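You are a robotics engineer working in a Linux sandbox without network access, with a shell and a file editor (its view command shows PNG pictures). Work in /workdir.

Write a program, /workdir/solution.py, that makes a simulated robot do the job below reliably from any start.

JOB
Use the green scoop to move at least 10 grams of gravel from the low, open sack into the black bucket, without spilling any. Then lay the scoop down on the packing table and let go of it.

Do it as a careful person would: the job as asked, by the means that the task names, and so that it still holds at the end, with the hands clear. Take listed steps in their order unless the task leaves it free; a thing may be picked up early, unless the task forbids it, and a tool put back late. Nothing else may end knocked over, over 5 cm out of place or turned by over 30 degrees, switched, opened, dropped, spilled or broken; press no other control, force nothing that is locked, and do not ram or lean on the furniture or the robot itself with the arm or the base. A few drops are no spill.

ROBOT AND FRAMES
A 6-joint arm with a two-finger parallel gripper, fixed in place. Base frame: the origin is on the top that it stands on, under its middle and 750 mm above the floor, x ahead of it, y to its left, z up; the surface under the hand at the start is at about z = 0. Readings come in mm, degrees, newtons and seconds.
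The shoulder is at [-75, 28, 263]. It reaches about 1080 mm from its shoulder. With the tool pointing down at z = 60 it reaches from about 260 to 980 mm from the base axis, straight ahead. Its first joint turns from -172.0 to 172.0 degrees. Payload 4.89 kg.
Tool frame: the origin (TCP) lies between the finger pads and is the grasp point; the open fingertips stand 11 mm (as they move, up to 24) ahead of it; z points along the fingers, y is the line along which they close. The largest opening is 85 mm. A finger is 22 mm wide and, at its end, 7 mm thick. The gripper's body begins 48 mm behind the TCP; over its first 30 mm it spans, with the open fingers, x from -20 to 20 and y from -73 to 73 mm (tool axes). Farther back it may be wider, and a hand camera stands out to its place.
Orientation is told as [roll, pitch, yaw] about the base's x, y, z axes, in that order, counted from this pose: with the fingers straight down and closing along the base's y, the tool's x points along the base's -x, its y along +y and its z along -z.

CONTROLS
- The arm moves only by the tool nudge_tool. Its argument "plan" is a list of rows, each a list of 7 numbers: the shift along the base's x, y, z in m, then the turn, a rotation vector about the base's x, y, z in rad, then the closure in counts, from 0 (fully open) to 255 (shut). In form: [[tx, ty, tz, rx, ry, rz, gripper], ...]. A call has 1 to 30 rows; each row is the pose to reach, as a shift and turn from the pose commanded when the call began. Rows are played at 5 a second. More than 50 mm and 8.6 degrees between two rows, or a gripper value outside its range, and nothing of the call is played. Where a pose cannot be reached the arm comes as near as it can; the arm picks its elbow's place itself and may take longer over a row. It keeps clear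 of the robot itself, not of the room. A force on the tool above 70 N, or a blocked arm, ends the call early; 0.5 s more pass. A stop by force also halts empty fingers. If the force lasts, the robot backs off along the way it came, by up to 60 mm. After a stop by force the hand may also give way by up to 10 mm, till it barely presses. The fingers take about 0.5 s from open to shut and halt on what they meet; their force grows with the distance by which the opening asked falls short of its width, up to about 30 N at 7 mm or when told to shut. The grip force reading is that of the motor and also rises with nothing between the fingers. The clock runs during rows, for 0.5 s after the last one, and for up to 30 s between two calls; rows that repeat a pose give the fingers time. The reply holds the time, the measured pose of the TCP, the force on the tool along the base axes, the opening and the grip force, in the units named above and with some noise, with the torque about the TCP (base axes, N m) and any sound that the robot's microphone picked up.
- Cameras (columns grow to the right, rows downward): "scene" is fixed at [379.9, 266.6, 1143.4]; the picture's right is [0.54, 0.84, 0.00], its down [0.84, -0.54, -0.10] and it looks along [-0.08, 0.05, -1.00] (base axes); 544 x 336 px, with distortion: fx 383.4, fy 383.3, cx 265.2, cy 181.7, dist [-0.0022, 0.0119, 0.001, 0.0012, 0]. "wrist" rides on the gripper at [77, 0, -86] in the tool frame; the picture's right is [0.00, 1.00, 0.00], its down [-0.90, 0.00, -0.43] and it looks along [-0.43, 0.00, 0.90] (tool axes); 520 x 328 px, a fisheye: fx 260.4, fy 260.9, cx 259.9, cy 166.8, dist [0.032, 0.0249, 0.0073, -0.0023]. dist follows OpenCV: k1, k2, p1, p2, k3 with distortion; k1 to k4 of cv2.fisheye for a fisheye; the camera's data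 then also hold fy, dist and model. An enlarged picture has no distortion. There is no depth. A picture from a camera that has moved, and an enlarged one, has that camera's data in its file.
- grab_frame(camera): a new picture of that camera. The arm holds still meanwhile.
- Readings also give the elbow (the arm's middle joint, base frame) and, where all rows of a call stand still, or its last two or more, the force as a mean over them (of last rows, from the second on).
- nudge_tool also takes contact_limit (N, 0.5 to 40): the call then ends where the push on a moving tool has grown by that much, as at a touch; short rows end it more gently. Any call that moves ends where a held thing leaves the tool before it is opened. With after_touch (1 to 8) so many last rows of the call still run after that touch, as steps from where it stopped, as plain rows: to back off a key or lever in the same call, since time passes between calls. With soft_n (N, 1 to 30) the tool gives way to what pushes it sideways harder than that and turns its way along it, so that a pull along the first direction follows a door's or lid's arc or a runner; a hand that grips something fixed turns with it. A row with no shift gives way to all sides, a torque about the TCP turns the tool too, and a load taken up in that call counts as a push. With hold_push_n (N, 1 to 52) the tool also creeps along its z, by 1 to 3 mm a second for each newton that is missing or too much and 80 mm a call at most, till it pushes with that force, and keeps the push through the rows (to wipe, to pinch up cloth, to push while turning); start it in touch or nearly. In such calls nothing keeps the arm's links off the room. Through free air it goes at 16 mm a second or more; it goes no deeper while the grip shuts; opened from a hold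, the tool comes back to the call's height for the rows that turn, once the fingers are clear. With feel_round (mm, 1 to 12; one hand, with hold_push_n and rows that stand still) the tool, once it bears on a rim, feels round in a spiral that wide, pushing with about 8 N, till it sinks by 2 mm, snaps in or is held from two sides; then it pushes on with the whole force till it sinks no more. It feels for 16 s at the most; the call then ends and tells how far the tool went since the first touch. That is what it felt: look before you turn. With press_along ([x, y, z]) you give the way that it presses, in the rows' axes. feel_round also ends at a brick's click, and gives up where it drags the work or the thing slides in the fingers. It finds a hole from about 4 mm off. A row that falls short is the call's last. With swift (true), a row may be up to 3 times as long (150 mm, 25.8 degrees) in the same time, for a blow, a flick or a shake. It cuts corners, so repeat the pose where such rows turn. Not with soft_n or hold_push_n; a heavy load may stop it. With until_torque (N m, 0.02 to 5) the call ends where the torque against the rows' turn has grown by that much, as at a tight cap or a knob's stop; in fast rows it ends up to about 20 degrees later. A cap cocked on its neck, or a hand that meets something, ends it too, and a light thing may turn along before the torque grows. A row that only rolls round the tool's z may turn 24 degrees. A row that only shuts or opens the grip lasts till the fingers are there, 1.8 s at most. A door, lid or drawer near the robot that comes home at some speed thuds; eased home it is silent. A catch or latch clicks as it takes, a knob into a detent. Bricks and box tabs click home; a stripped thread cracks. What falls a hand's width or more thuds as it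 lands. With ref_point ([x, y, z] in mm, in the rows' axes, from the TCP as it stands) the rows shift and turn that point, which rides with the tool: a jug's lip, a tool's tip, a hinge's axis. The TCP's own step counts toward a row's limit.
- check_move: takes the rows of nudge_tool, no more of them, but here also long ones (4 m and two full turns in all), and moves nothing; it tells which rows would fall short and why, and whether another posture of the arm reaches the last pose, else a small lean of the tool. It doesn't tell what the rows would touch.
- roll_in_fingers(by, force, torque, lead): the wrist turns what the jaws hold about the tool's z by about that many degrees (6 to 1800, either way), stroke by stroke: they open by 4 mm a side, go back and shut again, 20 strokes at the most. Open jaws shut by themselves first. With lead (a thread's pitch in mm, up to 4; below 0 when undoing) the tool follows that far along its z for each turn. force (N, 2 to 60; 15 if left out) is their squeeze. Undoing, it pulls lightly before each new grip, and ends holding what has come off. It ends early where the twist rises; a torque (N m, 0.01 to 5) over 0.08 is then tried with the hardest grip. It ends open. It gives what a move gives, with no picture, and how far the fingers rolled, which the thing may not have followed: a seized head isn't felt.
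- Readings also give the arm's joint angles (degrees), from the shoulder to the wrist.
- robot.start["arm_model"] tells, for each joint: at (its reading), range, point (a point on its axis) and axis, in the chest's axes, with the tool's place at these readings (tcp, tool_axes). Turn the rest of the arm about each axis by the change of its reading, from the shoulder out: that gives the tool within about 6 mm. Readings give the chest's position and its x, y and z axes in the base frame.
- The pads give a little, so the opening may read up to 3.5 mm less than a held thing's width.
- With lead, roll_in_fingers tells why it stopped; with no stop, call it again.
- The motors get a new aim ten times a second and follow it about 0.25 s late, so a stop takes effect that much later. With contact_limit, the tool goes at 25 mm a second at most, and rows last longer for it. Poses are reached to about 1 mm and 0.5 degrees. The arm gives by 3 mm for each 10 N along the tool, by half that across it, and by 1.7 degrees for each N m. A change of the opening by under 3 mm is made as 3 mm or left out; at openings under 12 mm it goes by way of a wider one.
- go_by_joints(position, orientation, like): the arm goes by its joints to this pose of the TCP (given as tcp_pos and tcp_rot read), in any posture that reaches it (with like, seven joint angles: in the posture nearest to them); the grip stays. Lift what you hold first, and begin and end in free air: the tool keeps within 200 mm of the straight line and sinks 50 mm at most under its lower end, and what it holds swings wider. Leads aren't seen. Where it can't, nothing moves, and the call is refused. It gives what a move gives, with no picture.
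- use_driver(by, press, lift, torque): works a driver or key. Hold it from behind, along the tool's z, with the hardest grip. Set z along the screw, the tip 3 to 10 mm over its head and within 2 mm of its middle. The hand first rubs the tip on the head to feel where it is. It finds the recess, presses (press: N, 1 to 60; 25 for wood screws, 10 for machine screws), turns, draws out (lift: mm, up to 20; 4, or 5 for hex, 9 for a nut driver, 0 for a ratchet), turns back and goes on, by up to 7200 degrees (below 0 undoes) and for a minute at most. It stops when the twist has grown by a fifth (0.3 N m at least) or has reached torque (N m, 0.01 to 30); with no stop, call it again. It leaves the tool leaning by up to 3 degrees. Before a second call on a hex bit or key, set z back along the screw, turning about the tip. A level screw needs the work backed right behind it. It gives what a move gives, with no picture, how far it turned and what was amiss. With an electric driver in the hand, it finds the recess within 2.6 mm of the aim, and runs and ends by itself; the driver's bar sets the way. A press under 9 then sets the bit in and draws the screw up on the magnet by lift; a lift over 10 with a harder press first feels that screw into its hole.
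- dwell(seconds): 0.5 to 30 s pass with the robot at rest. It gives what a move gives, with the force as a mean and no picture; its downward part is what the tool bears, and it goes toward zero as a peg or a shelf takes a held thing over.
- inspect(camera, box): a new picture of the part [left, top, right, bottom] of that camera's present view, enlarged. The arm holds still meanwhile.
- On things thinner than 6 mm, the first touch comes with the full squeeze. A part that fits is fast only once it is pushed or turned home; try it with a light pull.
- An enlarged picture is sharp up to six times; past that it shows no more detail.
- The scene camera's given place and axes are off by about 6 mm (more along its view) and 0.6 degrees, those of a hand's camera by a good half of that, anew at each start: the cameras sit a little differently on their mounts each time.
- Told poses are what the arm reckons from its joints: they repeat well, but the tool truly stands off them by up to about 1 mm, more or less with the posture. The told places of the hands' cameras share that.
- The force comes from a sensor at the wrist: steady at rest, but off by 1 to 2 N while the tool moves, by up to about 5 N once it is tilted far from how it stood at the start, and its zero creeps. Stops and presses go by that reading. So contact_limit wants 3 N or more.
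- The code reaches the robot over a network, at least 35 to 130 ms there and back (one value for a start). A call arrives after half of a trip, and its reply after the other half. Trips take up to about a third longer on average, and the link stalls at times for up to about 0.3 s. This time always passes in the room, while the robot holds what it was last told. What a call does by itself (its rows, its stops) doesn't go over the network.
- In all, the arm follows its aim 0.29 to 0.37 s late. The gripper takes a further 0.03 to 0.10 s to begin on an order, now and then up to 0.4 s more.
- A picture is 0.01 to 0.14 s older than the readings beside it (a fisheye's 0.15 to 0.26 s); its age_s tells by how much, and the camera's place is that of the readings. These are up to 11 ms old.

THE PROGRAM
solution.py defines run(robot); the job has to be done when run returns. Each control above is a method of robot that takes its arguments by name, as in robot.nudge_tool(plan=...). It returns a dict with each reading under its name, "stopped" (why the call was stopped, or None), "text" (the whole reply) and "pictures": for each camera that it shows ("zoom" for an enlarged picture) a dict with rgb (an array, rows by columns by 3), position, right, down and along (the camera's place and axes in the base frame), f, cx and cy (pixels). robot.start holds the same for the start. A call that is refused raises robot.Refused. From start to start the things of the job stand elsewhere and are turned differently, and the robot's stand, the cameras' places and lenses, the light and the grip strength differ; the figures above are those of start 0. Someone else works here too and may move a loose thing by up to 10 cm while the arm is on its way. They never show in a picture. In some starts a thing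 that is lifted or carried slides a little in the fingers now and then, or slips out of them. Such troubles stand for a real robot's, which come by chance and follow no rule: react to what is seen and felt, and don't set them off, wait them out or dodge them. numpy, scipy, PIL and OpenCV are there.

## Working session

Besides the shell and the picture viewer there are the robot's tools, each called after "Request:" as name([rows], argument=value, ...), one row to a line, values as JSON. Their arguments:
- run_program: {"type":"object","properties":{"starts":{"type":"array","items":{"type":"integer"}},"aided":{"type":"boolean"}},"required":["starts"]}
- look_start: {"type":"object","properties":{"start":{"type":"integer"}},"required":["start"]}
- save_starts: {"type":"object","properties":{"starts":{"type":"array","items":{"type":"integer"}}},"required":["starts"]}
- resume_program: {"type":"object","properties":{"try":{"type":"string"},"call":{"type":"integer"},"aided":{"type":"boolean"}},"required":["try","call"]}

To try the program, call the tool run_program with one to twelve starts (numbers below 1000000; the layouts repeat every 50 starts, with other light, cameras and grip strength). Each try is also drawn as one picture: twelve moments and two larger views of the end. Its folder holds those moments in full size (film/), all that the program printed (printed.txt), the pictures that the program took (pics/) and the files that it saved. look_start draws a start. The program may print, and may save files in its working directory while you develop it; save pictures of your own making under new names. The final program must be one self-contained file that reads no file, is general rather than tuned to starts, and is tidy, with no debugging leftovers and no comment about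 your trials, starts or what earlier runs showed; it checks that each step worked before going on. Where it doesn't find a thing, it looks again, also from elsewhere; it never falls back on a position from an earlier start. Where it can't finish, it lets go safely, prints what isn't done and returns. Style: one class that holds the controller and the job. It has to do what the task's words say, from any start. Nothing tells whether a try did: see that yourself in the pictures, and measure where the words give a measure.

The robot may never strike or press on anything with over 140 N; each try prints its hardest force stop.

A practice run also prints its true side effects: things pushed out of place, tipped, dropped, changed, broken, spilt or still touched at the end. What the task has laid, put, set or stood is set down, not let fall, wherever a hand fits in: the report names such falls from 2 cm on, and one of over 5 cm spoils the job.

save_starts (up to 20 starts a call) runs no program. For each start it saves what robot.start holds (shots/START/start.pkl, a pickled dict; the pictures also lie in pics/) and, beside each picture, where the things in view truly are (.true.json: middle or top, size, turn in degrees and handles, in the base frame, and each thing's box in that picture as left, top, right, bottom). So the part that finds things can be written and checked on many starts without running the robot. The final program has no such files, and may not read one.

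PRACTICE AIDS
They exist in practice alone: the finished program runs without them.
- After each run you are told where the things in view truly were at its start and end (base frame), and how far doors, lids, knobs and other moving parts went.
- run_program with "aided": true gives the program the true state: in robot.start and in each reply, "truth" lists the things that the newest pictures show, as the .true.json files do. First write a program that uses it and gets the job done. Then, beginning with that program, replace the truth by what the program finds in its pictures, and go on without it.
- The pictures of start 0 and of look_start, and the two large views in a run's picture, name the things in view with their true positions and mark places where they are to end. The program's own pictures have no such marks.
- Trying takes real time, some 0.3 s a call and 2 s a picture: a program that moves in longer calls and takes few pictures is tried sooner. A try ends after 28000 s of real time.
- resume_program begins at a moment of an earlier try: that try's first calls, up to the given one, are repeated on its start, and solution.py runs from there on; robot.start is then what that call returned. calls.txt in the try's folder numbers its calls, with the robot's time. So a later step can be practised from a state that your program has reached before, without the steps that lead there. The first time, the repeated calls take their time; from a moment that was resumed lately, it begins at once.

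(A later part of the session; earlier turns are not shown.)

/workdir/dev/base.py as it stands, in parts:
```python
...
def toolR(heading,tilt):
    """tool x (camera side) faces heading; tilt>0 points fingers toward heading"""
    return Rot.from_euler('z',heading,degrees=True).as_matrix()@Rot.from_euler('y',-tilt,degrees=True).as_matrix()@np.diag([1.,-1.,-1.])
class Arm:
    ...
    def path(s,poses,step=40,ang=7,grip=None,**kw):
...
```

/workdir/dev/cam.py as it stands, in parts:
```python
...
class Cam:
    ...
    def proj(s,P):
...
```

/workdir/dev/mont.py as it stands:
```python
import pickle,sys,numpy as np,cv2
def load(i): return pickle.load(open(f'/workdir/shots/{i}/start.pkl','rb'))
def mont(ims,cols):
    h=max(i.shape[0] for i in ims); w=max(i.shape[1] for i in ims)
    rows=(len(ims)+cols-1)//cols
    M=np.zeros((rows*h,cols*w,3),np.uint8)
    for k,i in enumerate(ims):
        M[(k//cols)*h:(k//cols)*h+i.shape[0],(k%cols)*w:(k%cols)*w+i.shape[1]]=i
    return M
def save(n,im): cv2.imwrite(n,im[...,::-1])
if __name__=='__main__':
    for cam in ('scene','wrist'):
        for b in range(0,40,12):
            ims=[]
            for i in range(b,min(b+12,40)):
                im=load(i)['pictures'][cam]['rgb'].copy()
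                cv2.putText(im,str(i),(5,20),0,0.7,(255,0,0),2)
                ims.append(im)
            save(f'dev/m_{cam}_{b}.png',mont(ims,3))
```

Request:
run_program(starts=[0], aided=true)

```text
start 0: the program ran to its end; ended at 55 s after 45 calls; force stops 0; side effects: scoop is still touched; sack top is still touched; picture: runs/007_start0/film.png
truly, at the start (base frame, mm): plastic scoop middle [116.0, 569.0, 21.0], turned -4.0 degrees; open gravel sack middle [566.0, 464.0, 68.0], turned -90.0 degrees; bucket middle [206.0, 353.0, 105.0], turned -28.0 degrees; packing table top top [294.0, -17.0, 0.0], turned -90.0 degrees; bucket handle middle [156.0, 260.0, 184.0], turned to 93.0 degrees (shut 93.0, open -93.0); right near flap middle [320.0, 786.0, 200.0], turned to 0.1 degrees (shut 90.0, open 0.0)
truly, at the end (base frame, mm): plastic scoop middle [592.0, 421.0, 142.0], turned 90.0 degrees; open gravel sack middle [566.0, 464.0, 68.0], turned -90.0 degrees; bucket middle [206.0, 353.0, 105.0], turned -28.0 degrees; packing table top top [294.0, -17.0, 0.0], turned -90.0 degrees; sack collar middle [656.0, 463.0, 164.0], its own corners [[567.0, 616.0, 131.0], [566.0, 314.0, 131.0], [658.0, 386.0, 216.0], [692.0, 564.0, 211.0]], 31% lying open; small glass tank middle [628.0, 228.0, 83.0], turned -90.0 degrees; small glass tank middle [640.0, 113.0, 83.0], turned -90.0 degrees; plastic grass plant middle [612.0, 656.0, 50.0], turned -90.0 degrees; plastic fern middle [535.0, 651.0, 21.0], turned -90.0 degrees; variegated plastic plant middle [572.0, 659.0, 34.0], turned -90.0 degrees; plastic fern middle [654.0, 656.0, 56.0], turned -90.0 degrees; polythene bag middle [410.0, 86.0, 35.0]; polythene bag pack middle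 [407.0, 90.0, 20.0], turned -91.0 degrees; polythene bag middle [406.0, 90.0, 28.0]; polythene bag pack middle [387.0, 103.0, 7.0], turned -91.0 degrees; plastic flowering plant middle [553.0, 687.0, 41.0], turned -90.0 degrees
truly, parts that move: bucket handle turns from 93 (shut) to -93 (open) degrees: 93 at the start, 93 to 93 on the way, 93 at the end; right near flap turns from 90 (shut) to 0 (open) degrees: 0.1 at the start, 0.1 to 0.1 on the way, 0.1 at the end; right lower flap turns from 90 (shut) to 0 (open) degrees: 0 at the start, 0 to 0 on the way, 0 at the end; box near wall turns from 0 (shut) to 90 (open) degrees: -0 at the start, -0 to -0 on the way, -0 at the end; tape roll turns from 0 (shut) to 360 (open) degrees: -0 at the start, -0 to -0 on the way, -0 at the end; left near flap turns from 90 (shut) to 0 (open) degrees: 0.1 at the start, 0.1 to 0.1 on the way, 0.1 at the end; right upper flap turns from 90 (shut) to 0 (open) degrees: 0.4 at the start, 0.4 to 0.4 on the way, 0.4 at the end
11.4 [69.8, 572.9, 35.9] [0.0, 40.1, 175.9] [0.5, -1.5, -2.4] [0.17, -0.18, 0.13] 62.0 0.1
13.4 [69.8, 572.8, 35.8] [0.0, 40.1, 175.9] [0.4, -1.3, -1.9] [0.16, -0.18, 0.13] 35.6 30.0
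15.2 [69.8, 572.8, 35.8] [0.0, 40.1, 175.9] [0.3, -1.3, -1.8] [0.15, -0.18, 0.11] 35.6 29.7
16.7 [69.8, 572.6, 76.1] [0.0, 40.0, 175.9] [0.7, -1.8, -3.3] [0.19, -0.19, 0.13] 35.6 30.1
{'centre': [117.0, 569.0, 61.0], 'yaw': -4.0, 'tilt': 1}
18.4 [69.8, 572.6, 75.9] [0.0, 40.1, 175.9] [0.7, -2.0, -3.5] [0.22, -0.2, 0.16] 35.6 29.4
{'centre': [593.0, 363.0, 208.0], 'yaw': 90.0, 'tilt': 45}
37.2 [592.6, 327.4, 261.1] [-0.1, 5.2, -90.0] [-0.4, -1.8, 3.9] [0.01, -0.03, -0.02] 34.3 29.7
0 38.8 [592.3, 337.5, 249.5] [-0.1, 5.0, -90.0] [-0.7, -3.2, 5.5] [-0.08, -0.06, -0.04] 34.3 30.1
{'centre': [592.0, 373.0, 196.0], 'yaw': 90.0, 'tilt': 45}
1 40.3 [592.4, 346.8, 240.6] [-0.2, 4.9, -90.0] [-0.9, -5.1, 7.7] [-0.11, 0.0, 0.0] 34.3 30.4
{'centre': [592.0, 382.0, 186.0], 'yaw': 90.0, 'tilt': 45}
2 41.7 [592.6, 356.5, 233.3] [-0.3, 4.9, -89.9] [-1.4, -6.7, 8.9] [-0.06, 0.1, 0.08] 34.3 29.8
{'centre': [592.0, 391.0, 179.0], 'yaw': 90.0, 'tilt': 46}
3 43.3 [592.8, 366.5, 226.4] [0.2, 6.9, -89.8] [-0.6, -8.0, 11.8] [-0.04, 0.05, 0.02] 34.3 30.0
{'centre': [592.0, 399.0, 174.0], 'yaw': 91.0, 'tilt': 48}
4 44.8 [593.0, 375.3, 217.9] [0.3, 9.6, -89.8] [-0.8, -9.2, 11.9] [-0.11, -0.02, 0.03] 34.3 29.8
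{'centre': [593.0, 408.0, 167.0], 'yaw': 90.0, 'tilt': 47}
5 46.2 [593.0, 378.3, 206.2] [0.2, 13.5, -89.9] [-0.6, -14.6, 13.9] [-0.73, 0.03, -0.01] 34.3 30.0
{'centre': [593.0, 414.0, 157.0], 'yaw': 90.0, 'tilt': 45}
6 48.1 [593.0, 372.1, 181.3] [0.1, 23.3, -89.8] [-1.8, -14.5, 12.0] [-0.72, -0.09, 0.0] 34.3 29.4
{'centre': [593.0, 415.0, 139.0], 'yaw': 90.0, 'tilt': 35}
7 49.8 [592.9, 364.3, 162.7] [0.3, 32.9, -89.7] [-2.0, -12.6, 6.1] [-1.14, -0.02, -0.06] 34.6 29.8
{'centre': [593.0, 414.0, 128.0], 'yaw': 90.0, 'tilt': 25}
8 51.4 [591.5, 360.6, 151.9] [0.4, 42.6, -89.9] [-2.4, -4.8, -1.2] [-1.37, -0.15, -0.16] 34.6 29.7
{'centre': [592.0, 415.0, 126.0], 'yaw': 90.0, 'tilt': 16}
9 53.0 [592.3, 362.8, 156.6] [0.3, 53.8, -89.8] [-2.5, 0.8, -3.9] [-0.72, -0.14, -0.18] 34.6 29.8
{'centre': [592.0, 421.0, 142.0], 'yaw': 90.0, 'tilt': 5}
54.7 [592.4, 362.6, 156.7] [0.2, 53.8, -89.8] [-2.4, 1.0, -3.9] [-0.76, -0.14, -0.18] 34.6 29.5
```

```bash
cd /workdir && python3 - <<'E'
import pickle,sys
sys.path.insert(0,'dev')
from mont import *
L=pickle.load(open('runs/007_start0/log.pkl','rb'))
print([n for n,r in L])
D=dict(L)
ims=[list(D[n]['pictures'].values())[0]['rgb'] for n in ('pre','gripped','lifted','over','dig2','dig5','dig7','dig9','s1')]
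save('dev/a.png',mont(ims,3))
E
```

```text
['above', 'pre', 'pre', 'gripped', 'lifted', 'over', 's0', 'dig0', 'dig1', 'dig2', 'dig3', 'dig4', 'dig5', 'dig6', 'dig7', 'dig8', 'dig9', 's1']
```

View /workdir/dev/a.png

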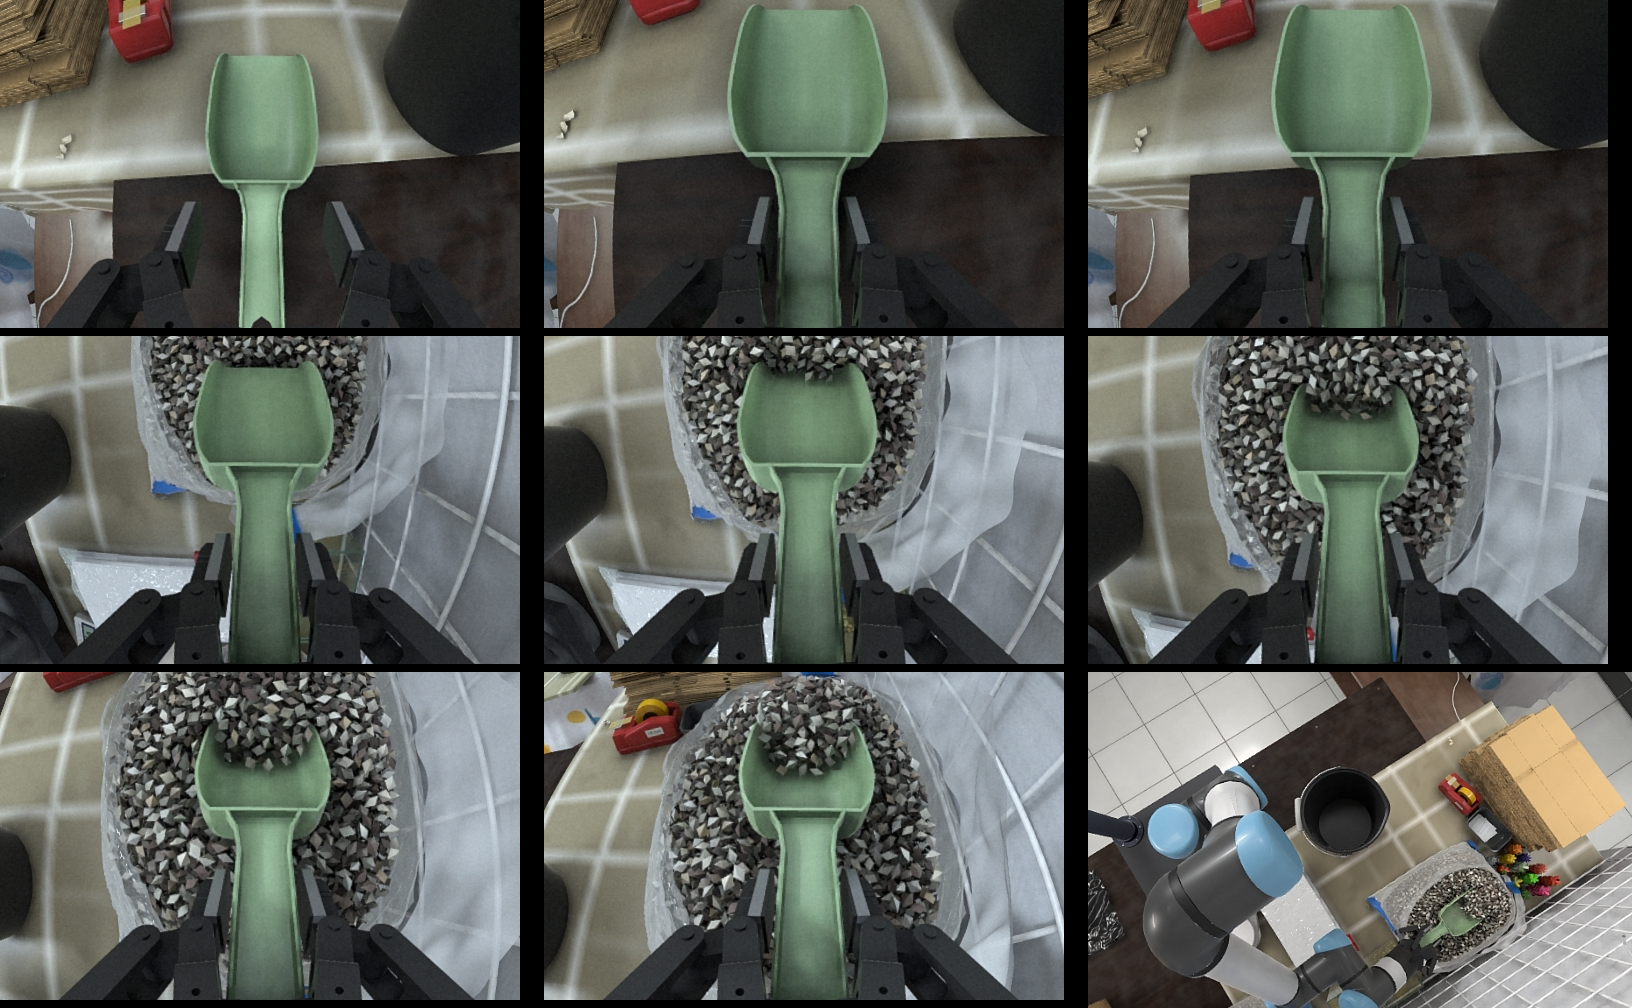

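```bash
cd /workdir && cat > dev/col.py <<'E'
import pickle,sys,json
sys.path.insert(0,'dev')
from mont import *; from cam import *
def tr(i):
    T={}
    for c in ('wrist','scene'):
        for t in json.load(open(f'/workdir/shots/{i}/pics/000_{c}.true.json'))['things']: T[t['name']]=t
    return T
if __name__=='__main__':
  for i in range(40):
    d=load(i);T=tr(i);s=T['plastic scoop'];a=np.radians(s['yaw']);e=np.array([np.cos(a),np.sin(a),0])
    out=f'{i:2d}'
    for cn in('scene','wrist'):
        c=Cam(d['pictures'][cn]);im=cv2.GaussianBlur(c.rgb,(0,0),1).astype(float)
        def f(P):
            u,v=c.proj(P).round().astype(int)
            if not(0<=u<im.shape[1] and 0<=v<im.shape[0]): return '      -        '
            r,g,b=im[v,u]+8; return f'{g:4.0f} {np.log(g/r):5.2f} {np.log(g/b):5.2f}'
        p=np.array(s['centre']);p[2]=3
        sk=np.array(T['open gravel sack']['centre']);
        L=np.log(im+8);m=(im.max(2)<245)&(im.min(2)>60)
        gr=(L[...,1]-L[...,0])[m];gb=(L[...,1]-L[...,2])[m]
        out+=f' | {f(p+e*80)} ; {f(p+e*15)} ; cloth {f([380,sk[1]+90,0])} ; med {np.median(gr):5.2f} {np.median(gb):5.2f}'
    print(out)
E
python3 dev/col.py
```

```text
 0 |  186  0.14  0.23 ;  152  0.14  0.23 ; cloth  173 -0.05  0.12 ; med -0.01  0.02 |  192  0.21  0.18 ;  135  0.21  0.20 ; cloth  175  0.01  0.09 ; med  0.03  0.02
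 1 |  179  0.12  0.32 ;  157  0.14  0.33 ; cloth  225 -0.07  0.14 ; med -0.04  0.07 |       -         ;       -         ; cloth   42 -0.02 -0.05 ; med -0.04  0.02
 2 |  198  0.10  0.24 ;  178  0.11  0.23 ; cloth  160 -0.08  0.15 ; med -0.03  0.02 |  211  0.14  0.20 ;  166  0.14  0.24 ; cloth  165 -0.04  0.12 ; med -0.01  0.02
 3 |  207  0.08  0.28 ;  198  0.08  0.28 ; cloth  144 -0.12  0.26 ; med -0.06  0.08 |  201  0.03  0.31 ;  157  0.03  0.33 ; cloth  188 -0.15  0.21 ; med -0.14  0.19
 4 |  207  0.12  0.20 ;  165  0.10  0.19 ; cloth  155 -0.07  0.15 ; med -0.02  0.02 |       -         ;       -         ; cloth  180 -0.05  0.10 ; med -0.03  0.06
 5 |  229  0.10  0.25 ;  175  0.10  0.25 ; cloth  180 -0.08  0.19 ; med -0.02  0.06 |       -         ;       -         ; cloth   37 -0.05  0.00 ; med -0.03  0.06
 6 |  201  0.14  0.19 ;  174  0.15  0.20 ; cloth  150 -0.05  0.16 ; med  0.00  0.01 |  208  0.12  0.23 ;  164  0.12  0.23 ; cloth  181 -0.07  0.11 ; med -0.06  0.06
 7 |  165  0.12  0.20 ;  122  0.13  0.21 ; cloth  131 -0.07  0.15 ; med -0.02  0.03 |  175  0.15  0.23 ;  146  0.16  0.24 ; cloth  152 -0.04  0.13 ; med -0.01  0.02
 8 |  212  0.14  0.21 ;  145  0.16  0.24 ; cloth  208 -0.03  0.12 ; med  0.00  0.03 |       -         ;       -         ; cloth  199 -0.06  0.12 ; med -0.05  0.09
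 9 |  188  0.07  0.23 ;  138  0.08  0.25 ; cloth  181 -0.10  0.12 ; med -0.08  0.06 |  174  0.09  0.27 ;  125  0.10  0.29 ; cloth  156 -0.10  0.15 ; med -0.09  0.11
10 |  201  0.08  0.19 ;  180  0.08  0.19 ; cloth  150 -0.12  0.14 ; med -0.06  0.00 |       -         ;       -         ; cloth  158 -0.01  0.09 ; med  0.03 -0.03
11 |  190  0.14  0.18 ;  156  0.15  0.17 ; cloth  172 -0.03  0.09 ; med  0.01 -0.01 |       -         ;       -         ; cloth  155 -0.05  0.07 ; med -0.01 -0.03
12 |  192  0.15  0.22 ;  131  0.17  0.24 ; cloth  191 -0.04  0.10 ; med  0.00  0.01 |  178  0.14  0.25 ;  147  0.15  0.26 ; cloth  165 -0.04  0.16 ; med -0.03  0.10
13 |  207  0.12  0.21 ;  177  0.11  0.20 ; cloth  174 -0.06  0.13 ; med -0.02  0.02 |       -         ;       -         ; cloth  196 -0.20  0.21 ; med -0.16  0.12
14 |  205  0.18  0.09 ;  155  0.14  0.28 ; cloth  182  0.31 -0.13 ; med  0.00  0.03 |  232  0.10  0.26 ;       -         ; cloth  182 -0.08  0.17 ; med -0.08  0.15
15 |  212  0.11  0.23 ;  171  0.10  0.24 ; cloth  193 -0.07  0.12 ; med -0.03  0.03 |       -         ;       -         ; cloth  185 -0.02  0.11 ; med -0.01  0.06
16 |  196  0.16  0.18 ;  169  0.15  0.17 ; cloth  158 -0.04  0.11 ; med  0.02 -0.01 |       -         ;       -         ; cloth  203 -0.03  0.07 ; med -0.01 -0.01
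17 |  209  0.19  0.16 ;  163  0.21  0.19 ; cloth  153 -0.01  0.12 ; med  0.05 -0.03 |  231  0.15  0.20 ;  182  0.16  0.21 ; cloth  190 -0.03  0.09 ; med -0.02  0.06
18 |  259  0.13  0.15 ;  215  0.14  0.16 ; cloth  232 -0.03  0.05 ; med -0.01 -0.01 |  218  0.13  0.18 ;  167  0.13  0.20 ; cloth  215 -0.03  0.07 ; med -0.02  0.04
19 |  227  0.09  0.23 ;  198  0.08  0.22 ; cloth  208 -0.07  0.13 ; med -0.04  0.05 |  228  0.08  0.30 ;  175  0.09  0.34 ; cloth  205 -0.11  0.20 ; med -0.09  0.16
20 |  220  0.18  0.14 ;  134  0.20  0.18 ; cloth  189  0.00  0.06 ; med  0.03 -0.05 |       -         ;       -         ; cloth  223 -0.05  0.09 ; med -0.03  0.01
21 |  246  0.07  0.24 ;  195  0.08  0.23 ; cloth  193 -0.10  0.18 ; med -0.05  0.06 |       -         ;       -         ; cloth  263  0.00  0.02 ; med -0.01  0.04
22 |  153  0.07  0.26 ;  129  0.08  0.27 ; cloth  135 -0.11  0.15 ; med -0.06  0.04 |       -         ;       -         ; cloth  251 -0.05  0.15 ; med -0.08  0.11
23 |  189  0.10  0.27 ;  160  0.10  0.28 ; cloth  196 -0.08  0.15 ; med -0.06  0.06 |       -         ;       -         ; cloth  197 -0.05  0.14 ; med -0.01  0.05
24 |  193  0.11  0.21 ;  142  0.12  0.24 ; cloth  161 -0.07  0.11 ; med -0.02  0.01 |       -         ;       -         ; cloth  190 -0.05  0.13 ; med -0.03  0.04
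25 |  196  0.11  0.22 ;  150  0.11  0.22 ; cloth  170 -0.07  0.12 ; med -0.03  0.01 |       -         ;       -         ; cloth  240 -0.02  0.08 ; med -0.01  0.04
26 |  130  0.16  0.21 ;   78  0.11  0.12 ; cloth  126 -0.02  0.16 ; med  0.01  0.01 |  155  0.18  0.26 ;  119  0.19  0.27 ; cloth  158 -0.03  0.12 ; med  0.00  0.04
27 |  195  0.19  0.20 ;  139  0.19  0.21 ; cloth  151 -0.01  0.15 ; med  0.04 -0.01 |       -         ;       -         ; cloth  199  0.01  0.11 ; med  0.03  0.03
28 |  179  0.08  0.31 ;  124  0.11  0.34 ; cloth  180 -0.10  0.18 ; med -0.06  0.08 |       -         ;       -         ; cloth  190 -0.09  0.18 ; med -0.05  0.08
29 |  188  0.08  0.26 ;  161  0.08  0.28 ; cloth  202 -0.09  0.14 ; med -0.05  0.05 |       -         ;       -         ; cloth  195 -0.10  0.17 ; med -0.05  0.07
30 |  173  0.12  0.25 ;  145  0.12  0.28 ; cloth  173 -0.07  0.14 ; med -0.03  0.04 |       -         ;       -         ; cloth  193 -0.08  0.12 ; med -0.05  0.05
31 |  196  0.09  0.27 ;  156  0.09  0.27 ; cloth  178 -0.10  0.17 ; med -0.06  0.07 |       -         ;       -         ; cloth  197 -0.05  0.12 ; med -0.04  0.09
32 |  190  0.18  0.17 ;  154  0.20  0.20 ; cloth  168  0.02  0.09 ; med  0.05 -0.00 |  138  0.20  0.20 ;  116  0.21  0.23 ; cloth  115  0.00  0.13 ; med  0.03  0.03
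33 |  200  0.12  0.25 ;  152  0.13  0.28 ; cloth  181 -0.05  0.14 ; med -0.02  0.06 |       -         ;       -         ; cloth  212 -0.04  0.11 ; med -0.02  0.05
34 |  206  0.07  0.28 ;  156  0.08  0.31 ; cloth  188 -0.10  0.17 ; med -0.06  0.08 |       -         ;       -         ; cloth  232 -0.06  0.15 ; med -0.03  0.08
35 |  204  0.09  0.23 ;  166  0.08  0.23 ; cloth  169 -0.08  0.15 ; med -0.03  0.04 |  229  0.13  0.21 ;  182  0.13  0.22 ; cloth  163 -0.07  0.17 ; med -0.01  0.03
36 |  190  0.18  0.15 ;  166  0.18  0.16 ; cloth  144 -0.02  0.13 ; med  0.04 -0.04 |       -         ;       -         ; cloth  173 -0.02  0.06 ; med  0.01 -0.02
37 |  147  0.05  0.32 ;   97  0.06  0.30 ; cloth   20 -0.10  0.11 ; med -0.10  0.07 |  156  0.10  0.29 ;  117  0.13  0.30 ; cloth   52 -0.06  0.14 ; med -0.06  0.11
38 |  196  0.17  0.20 ;  150  0.18  0.23 ; cloth  167 -0.03  0.10 ; med  0.02 -0.01 |       -         ;       -         ; cloth  227 -0.02  0.10 ; med  0.01  0.04
39 |  217  0.12  0.22 ;  183  0.13  0.23 ; cloth  200 -0.05  0.12 ; med -0.01  0.03 |  225  0.12  0.21 ;       -         ; cloth  221 -0.03  0.09 ; med -0.03  0.06
```

```bash
cd /workdir && cat > dev/shape.py <<'E'
import pickle,sys,time
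sys.path.insert(0,'dev')
from mont import *; from cam import *
from scipy.optimize import least_squares
from scipy.spatial.transform import Rotation as Rot
def greenmask(rgb):
    im=cv2.GaussianBlur(rgb.astype(np.float32),(0,0),0.7); L=np.log(im+8)
    m=(2*L[...,1]-L[...,0]-L[...,2]>0.22)&(2*im[...,1]-im[...,0]-im[...,2]>24)
    return cv2.morphologyEx(m.astype(np.uint8),cv2.MORPH_CLOSE,np.ones((3,3),np.uint8))
def outline(c):
    m=greenmask(c.rgb); cs,_=cv2.findContours(m,cv2.RETR_EXTERNAL,cv2.CHAIN_APPROX_NONE)
    k=max(cs,key=cv2.contourArea)[:,0].astype(float)
    t=np.roll(k,-3,0)-np.roll(k,3,0); t/=np.linalg.norm(t,axis=1)[:,None]+1e-9
    h,w=m.shape; ok=(k>1).all(1)&(k<[w-2,h-2]).all(1)
    k=k+0.5*np.c_[-t[:,1],t[:,0]]
    return k[ok][::3]
XS=np.array([-9,-2,10,30,60,85,105,118,125.])
def parts(s):
    w,h,f,b=s[:9],s[9:18],s[18:27],s[27:36]; hz0,hz1,w0,w1,wn,xe,xb,xl=s[36:44]
    xs=XS.copy(); xs[0]=xb; xs[-1]=xl
    B=np.array([[x,sg*y,z] for x,a,c,d,e in zip(xs,w,h,f,b) for sg in(-1,1) for y,z in((a,c),(d,e),((a*3+d)/4+0.,e+(c-e)*.3))])
    N=np.array([[x,sg*y,z] for x,y in((xb+1,wn),(-24,w0)) for sg in(-1,1) for z in(hz0,hz1)])
    H=np.array([[x,sg*y,z] for x,y in[(-15,w0)]+[(xe+w1-w1*np.sin(a),w1*np.cos(a)) for a in np.radians([0,30,60,90])] for sg in(-1,1) for z in(hz0,hz1)])
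    return B,N,H
def sdf(c,rays,P,R,p):
    q=rays@c.A.T; q=q[:,:2]/q[:,2:]; out=[]
    for V in P:
        v=(V@R.T+p-c.o)@c.A.T; v=v[:,:2]/v[:,2:]
        hull=v[cv2.convexHull(v.astype(np.float32),returnPoints=False)[:,0]]
        e=np.roll(hull,-1,0)-hull; n=np.c_[e[:,1],-e[:,0]]/np.linalg.norm(e,axis=1)[:,None]
        out.append((q@n.T-(hull*n).sum(1)).max(1))
    return np.min(out,0)*260*(rays@c.A[2])**1.5
s0=np.r_[[28,33,38,41,41,41,39,37,35],[42,42,42,41,38,33,25,14,5],[20,24,28,30,30,30,30,30,31],[22,8,2,0,0,0,0,1,2],[31,41,13,15,20,-126,-9,125]].astype(float)
if __name__=='__main__':
    L=dict(pickle.load(open('runs/004_start0/log.pkl','rb')))
    cams=[Cam(list(L[n]['pictures'].values())[0]) for n in ['scoop_topz','scoop_back','scoop_front','scoop_top2','scoop_side1','scoop_side2']]
    L=pickle.load(open('runs/007_start0/log.pkl','rb'))
    cams+=[Cam(r['pictures']['wrist']) for n,r in L[:4] if n!='x']; del cams[7]
    O=[outline(c) for c in cams]; 
    base=[(c.o.copy(),c.A.copy()) for c in cams]
    def setc(x):
        for c,(o,A) in zip(cams,base): c.o=o+x[:3]@A; c.A=Rot.from_rotvec(np.radians(x[3:6])).as_matrix()@A
    def res(x):
        setc(x[44:50]); P=parts(x[:44]); R=Rot.from_euler('z',x[52],degrees=True).as_matrix(); p=np.array([x[50],x[51],0])
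        r=[sdf(c,c.ray(o),P,R,p) for c,o in zip(cams,O)]
        return np.concatenate(r+[(x[:44]-s0)/3,x[44:47]/1.5,x[47:50]/.2,(x[50:]-[116,569,-4])/.3])
    x=least_squares(res,np.r_[s0,np.zeros(6),116,569,-4],loss='cauchy',f_scale=1.5,diff_step=None,max_nfev=60).x
    np.set_printoptions(precision=1,suppress=True,linewidth=200)
    print(x[:36].reshape(4,9),x[36:44],x[44:]); r=res(x); print(np.median(np.abs(r)),np.percentile(np.abs(r),90))
    np.save('dev/shape.npy',x[:44]); ims=[]
    R=Rot.from_euler('z',x[52],degrees=True).as_matrix(); p=np.array([x[50],x[51],0])
    for c,o in zip(cams,O):
        im=c.rgb.copy(); d=sdf(c,c.ray(o),parts(x[:44]),R,p)
        for u,e in zip(o,d): cv2.circle(im,tuple(u.round().astype(int)),1,(255,0,0) if e>1.2 else (0,0,255) if e<-1.2 else (255,255,0),-1)
        ims.append(im[:328] if im.shape[0]<400 else cv2.resize(im,(328,328)))
    save('dev/a.png',mont(ims,3))
E
python3 dev/shape.py
```

```text
[[28.5 34.6 39.1 42.5 42.3 42.2 41.4 40.8 37.1]
 [42.5 41.8 42.  41.6 40.6 36.7 28.1 16.9  4.2]
 [19.2 25.7 28.9 29.3 30.  29.8 29.8 29.  31. ]
 [21.6  6.4  1.1  0.8 -0.   0.3  0.3  2.1  1.2]] [  36.5   41.5   12.8   15.4   21.  -125.4   -8.6  130. ] [ -2.8  -0.1  -5.2  -0.1  -0.4  -0.  115.  570.2  -4.3]
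0.39332673246287775 1.409639606018958
```

View /workdir/dev/a.png

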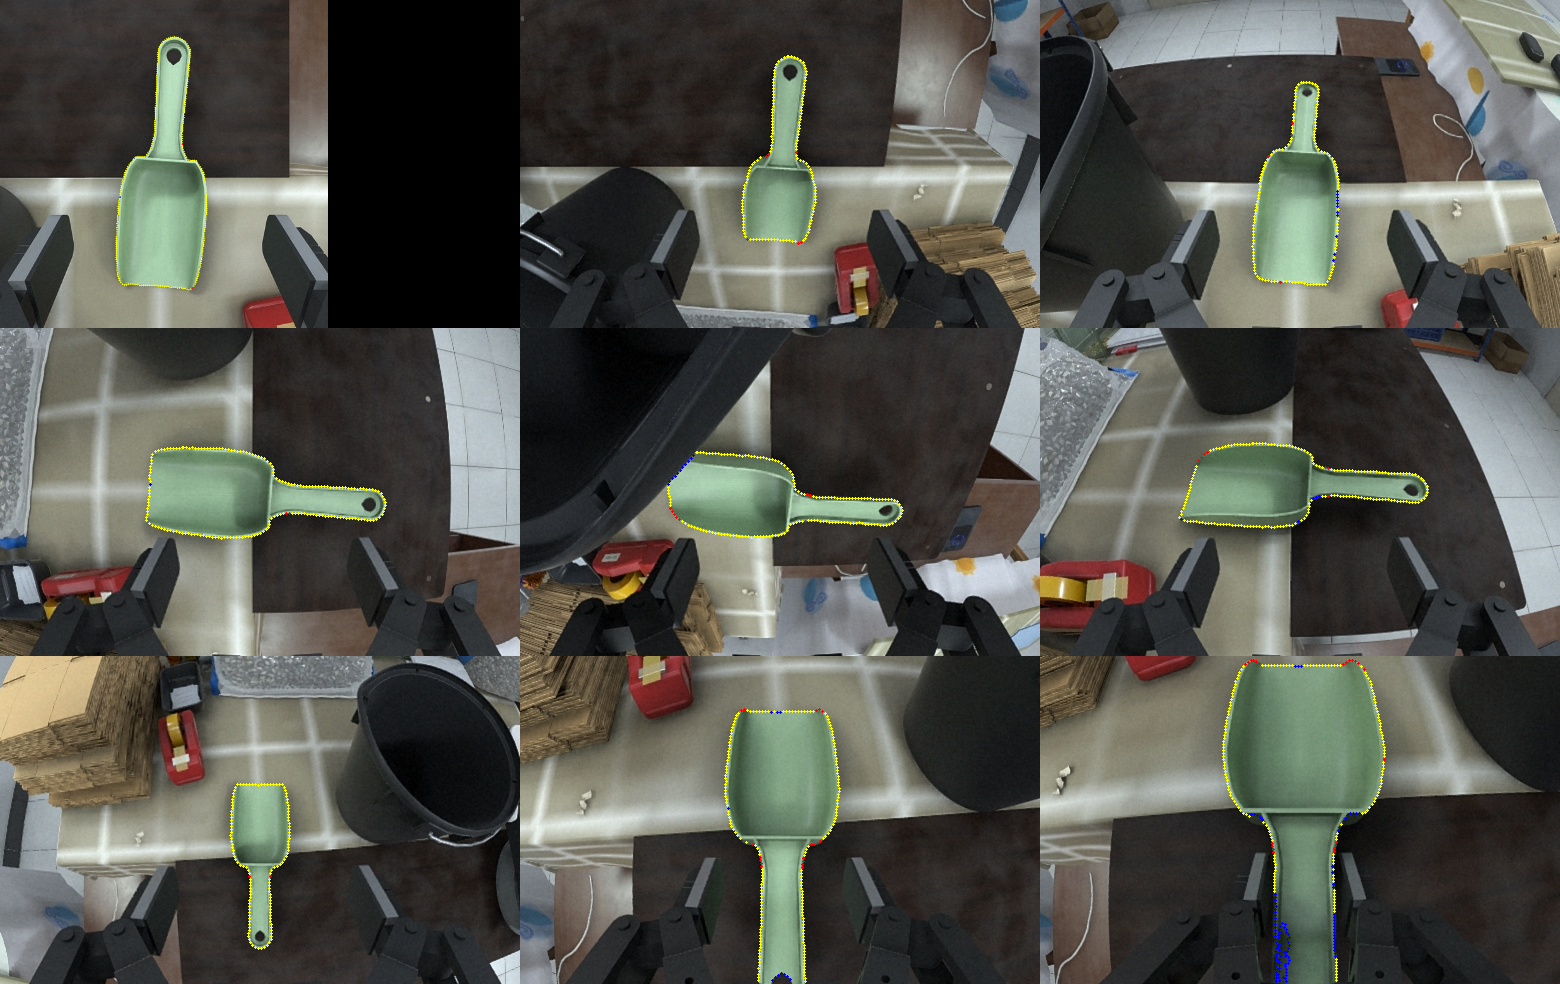

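```bash
cd /workdir && python3 - <<'E'
s=open('dev/shape.py').read()
s=s.replace("im[...,2]>24)","im[...,2]>13)")
s=s.replace("    return B,N,H\n","""    Lw=B[B[:,1]>0];Rw=B[B[:,1]<0]
    F=np.vstack([B[1::3],B[:6*4]])
    return Lw,Rw,F,N,H
""")
open('dev/shape.py','w').write(s)
E
python3 dev/shape.py; cat > dev/inhand.py <<'E'
import sys; sys.path.insert(0,'dev')
from shape import *
from base import rpy2R,toolR
P=parts(np.load('dev/shape.npy'))
L=pickle.load(open('runs/007_start0/log.pkl','rb'))
G=np.array([-47,0,36.]); x=np.zeros(6); ims=[]
np.set_printoptions(precision=1,suppress=True,linewidth=200)
for n,r in L[3:]:
    if 'wrist' not in r['pictures']: continue
    c=Cam(r['pictures']['wrist']); o=outline(c); rays=c.ray(o)
    if n=='gripped':
        Rt=toolR(-4,40); pt=np.array([69.8,572.8,35.8]); Rc=c.A@Rt; oc=Rt.T@(c.o-pt)
    Rt=c.A.T@Rc; pt=c.o-Rt@oc
    def pose(x):
        S=Rt@toolR(0,40).T@Rot.from_euler('yxz',x[3:],degrees=True).as_matrix()
        return S,pt-S@(G+x[:3])
    f=lambda x: np.r_[sdf(c,rays,P,*pose(x)),x/[20,3,10,20,2,2]]
    t=time.time()
    for sc in (10,3,1): x=least_squares(f,x,loss='cauchy',f_scale=sc,max_nfev=20).x
    S,p=pose(x); T=[t_ for t_ in r['truth'] if 'scoop' in t_['name']][0]
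    print(n,x,'mid',p+S@[0,0,21],'pitch',np.degrees(-np.arcsin(S[2,0])).round(1),'true',T['centre'],T['tilt'],'lip',p+S@[127,0,2],round(time.time()-t,2))
E
python3 dev/inhand.py
```

```text
[[28.3 32.9 38.2 42.2 42.2 42.1 41.  40.  36. ]
 [41.6 43.1 41.7 41.2 40.4 36.8 30.1 23.6  9. ]
 [20.5 25.4 30.2 31.4 30.  31.  30.  29.7 30.4]
 [20.5  6.7  0.2 -0.6 -0.  -3.8  0.  -1.9  4.5]] [  35.2   41.6   13.1   16.    19.8 -122.3   -6.4  132.3] [ -2.6   0.2  -3.9  -0.2  -0.4  -0.  112.1 570.4  -4.2]
0.40466483731775266 1.1479466262230111
gripped [ 3.8  1.2  5.8 -0.8  0.1 -0. ] mid [113.1 568.6  15.6] pitch -0.8 true [117.0, 569.0, 21.0] 1 lip [240.  559.7  -1.7] 0.06
lifted [ 3.8  1.6  6.  -0.8 -0.2  0.3] mid [113.  568.1  55.5] pitch -0.7 true [117.0, 569.0, 61.0] 1 lip [239.9 559.7  38.1] 0.06
over [-12.3   1.6   6.4   9.1  -0.2   0.4] mid [594.  355.8 204.2] pitch 44.0 true [593.0, 363.0, 208.0] 45 lip [593.  433.9 102.3] 0.07
dig0 [-12.8   1.8   5.8   9.2   0.4   0.5] mid [593.6 366.8 192.6] pitch 44.2 true [592.0, 373.0, 196.0] 45 lip [592.1 444.5  90.4] 0.07
dig1 [-12.6   1.7   6.    9.3  -1.    0.8] mid [594.3 375.2 183.3] pitch 44.5 true [592.0, 382.0, 186.0] 45 lip [592.9 452.6  80.8] 0.08
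dig2 [-12.7   1.8   5.3   9.9  -0.8   0.9] mid [594.2 385.1 176.3] pitch 45.1 true [592.0, 391.0, 179.0] 46 lip [592.  461.3  72.9] 0.07
dig3 [-9.7  1.9  4.6 12.7 -1.8  1.9] mid [594.6 392.9 171.8] pitch 45.9 true [592.0, 399.0, 174.0] 48 lip [592.2 467.7  67.4] 0.09
dig4 [-10.    1.7   4.   14.5  -0.6   1.2] mid [594.6 403.2 163.8] pitch 45.0 true [593.0, 408.0, 167.0] 47 lip [593.1 479.5  60.5] 0.08
dig5 [-10.1   1.6   3.5  15.3   4.   -0.9] mid [593.2 409.5 154. ] pitch 41.9 true [593.0, 414.0, 157.0] 45 lip [591.5 491.4  55.2] 0.09
dig6 [-9.6  1.5  3.  15.3  2.7 -0.4] mid [593.8 411.5 135.8] pitch 32.0 true [593.0, 415.0, 139.0] 35 lip [591.9 509.1  52.4] 0.09
dig7 [-9.7  1.5  2.4 15.6  4.7 -1.2] mid [592.9 410.7 124.3] pitch 22.7 true [593.0, 414.0, 128.0] 25 lip [590.8 520.5  57.9] 0.11
dig8 [-9.   1.3  1.5 15.5  5.7 -1.3] mid [591.6 412.5 123.2] pitch 12.8 true [592.0, 415.0, 126.0] 16 lip [589.5 532.1  76.6] 0.12
dig9 [-9.2  1.4  1.9 17.   3.3 -0.9] mid [592.8 418.8 136.8] pitch 3.2 true [592.0, 421.0, 142.0] 5 lip [591.3 544.5 110.7] 0.12
```

```bash
cd /workdir && cat > dev/find1.py <<'E'
import sys; sys.path.insert(0,'dev')
from col import *
def grid(cx,cy,half,step,z):
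    a=np.arange(-half,half+1e-6,step); X,Y=np.meshgrid(cx+a,cy+a,indexing='ij'); return np.stack([X,Y,X*0+z],-1)
def rect(c,P):
    uv=c.proj(P).astype(np.float32); h,w=c.rgb.shape[:2]
    ok=(uv[...,0]>1)&(uv[...,0]<w-2)&(uv[...,1]>1)&(uv[...,1]<h-2)&((P-c.o)@c.A[2]>1)
    return cv2.remap(c.rgb,uv[...,0],uv[...,1],cv2.INTER_LINEAR,borderMode=cv2.BORDER_REPLICATE).astype(np.float32),ok
def gravel_map(im,ok,step):
    g=im.mean(2); B=lambda a,s: cv2.GaussianBlur(a,(0,0),s/step)
    d=B(g,1.5)-B(g,6); gx,gy=np.gradient(d)
    a,b,c=B(gx*gx,12),B(gy*gy,12),B(gx*gy,12)
    iso=1-np.sqrt((a-b)**2+4*c*c)/(a+b+1e-6)
    con=B(np.minimum(np.abs(d)/(B(g,15)+25),0.2),8)
    sat=B(im.max(2)-im.min(2),8)/(B(g,8)+25)
    return con*np.clip(iso/0.6,0,1)*np.clip((0.4-sat)/0.15,0,1)*ok
if __name__=='__main__':
  ims=[]
  for i in range(40):
    d=load(i);T=tr(i);c=Cam(d['pictures']['scene'])
    P=grid(200,100,900,3,120); im,ok=rect(c,P); m=gravel_map(im,ok,3)
    S=cv2.blur(m,(45,45)); k=np.unravel_index(S.argmax(),S.shape)
    s=T['open gravel sack'];a=np.radians(s['yaw']+90);t=np.array(s['centre'][:2])+26*np.array([np.cos(a),np.sin(a)])
    S2=S.copy();S2[np.linalg.norm(P[...,:2]-t,axis=2)<220]=0
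    print(i,(P[k][:2]-t).round(),S.max().round(3),S2.max().round(3),P[np.unravel_index(S2.argmax(),S.shape)])
    if i in(6,7,10,28,33,37): ims.append(np.repeat(np.clip(m*2000,0,255).astype(np.uint8)[...,None],3,2)[150:500,200:560])
  save('dev/a.png',mont(ims,3))
E
python3 dev/find1.py
```

```text
0 [-8. 32.] 0.132 0.066 [  83. -326.  120.]
1 [19.  8.] 0.121 0.055 [ 167. -476.  120.]
2 [ 4. 46.] 0.124 0.048 [446. 679. 120.]
3 [-11.  77.] 0.132 0.052 [152. 472. 120.]
4 [-11.  62.] 0.122 0.051 [ 605. -254.  120.]
5 [-8. 63.] 0.119 0.056 [ 518. -134.  120.]
6 [-554. -910.] 0.128 0.128 [  38. -497.  120.]
7 [-2.  3.] 0.12 0.12 [  47. -446.  120.]
8 [-17. -72.] 0.115 0.101 [ 104. -353.  120.]
9 [ 7. 18.] 0.132 0.102 [  47. -365.  120.]
10 [ 7. 39.] 0.13 0.048 [  26. -224.  120.]
11 [ -2. -11.] 0.125 0.068 [ -22. -524.  120.]
12 [19. -3.] 0.118 0.099 [  56. -359.  120.]
13 [ 10. -14.] 0.133 0.059 [470.   4. 120.]
14 [10.  0.] 0.115 0.049 [536. 676. 120.]
15 [ 1. 18.] 0.129 0.061 [245.  16. 120.]
16 [-26.  36.] 0.116 0.057 [518. 154. 120.]
17 [-14.  68.] 0.134 0.059 [155. 532. 120.]
18 [ 7. 17.] 0.127 0.057 [  59. -311.  120.]
19 [ 10. -42.] 0.128 0.105 [  74. -395.  120.]
20 [ 7. 31.] 0.13 0.073 [662. 205. 120.]
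21 [-5. 38.] 0.122 0.052 [512. 670. 120.]
22 [16. 18.] 0.124 0.063 [461. 160. 120.]
23 [-29.  31.] 0.122 0.071 [ 512. -326.  120.]
24 [  1. -13.] 0.118 0.053 [485. 220. 120.]
25 [-2. 52.] 0.123 0.079 [218.  85. 120.]
26 [19. 31.] 0.116 0.066 [  95. -278.  120.]
27 [-20.   1.] 0.126 0.058 [440. 352. 120.]
28 [-2. 27.] 0.12 0.056 [728. 187. 120.]
29 [10. 27.] 0.126 0.05 [458. 640. 120.]
30 [ 4. 56.] 0.129 0.077 [290. -14. 120.]
31 [ 7. 31.] 0.14 0.06 [221.  85. 120.]
32 [10. 31.] 0.124 0.109 [  83. -413.  120.]
33 [-8. 66.] 0.113 0.047 [419. 628. 120.]
34 [ 7. 56.] 0.119 0.045 [398. 283. 120.]
35 [ 4. 34.] 0.119 0.072 [-271.  394.  120.]
36 [ 7. 67.] 0.126 0.068 [551. 157. 120.]
37 [-984. -275.] 0.128 0.128 [-238. -365.  120.]
38 [ 1. 66.] 0.126 0.047 [509. 667. 120.]
39 [  7. -26.] 0.132 0.072 [  95. -272.  120.]
```

```bash
cd /workdir && cat > dev/find2.py <<'E'
import sys; sys.path.insert(0,'dev')
from find1 import *
ims=[]
for i,cn in [(0,'scene'),(0,'wrist'),(3,'wrist'),(4,'wrist'),(8,'wrist'),(26,'scene'),(37,'scene'),(33,'scene'),(28,'scene'),(39,'scene')]:
    d=load(i);T=tr(i);c=Cam(d['pictures'][cn]);b=T['bucket']['centre']
    im,ok=rect(c,grid(b[0],b[1],160,1,208)); im=(255*(im/255)**0.5*ok[...,None]).astype(np.uint8)
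    for r in(100,120):
        for a in range(0,360,6): im[int(round(160+r*np.cos(np.radians(a)))),int(round(160+r*np.sin(np.radians(a))))]=(255,0,0)
    ims.append(im)
save('dev/b.png',mont(ims,5))
E
python3 dev/find2.py
```

```text
(no output)
```

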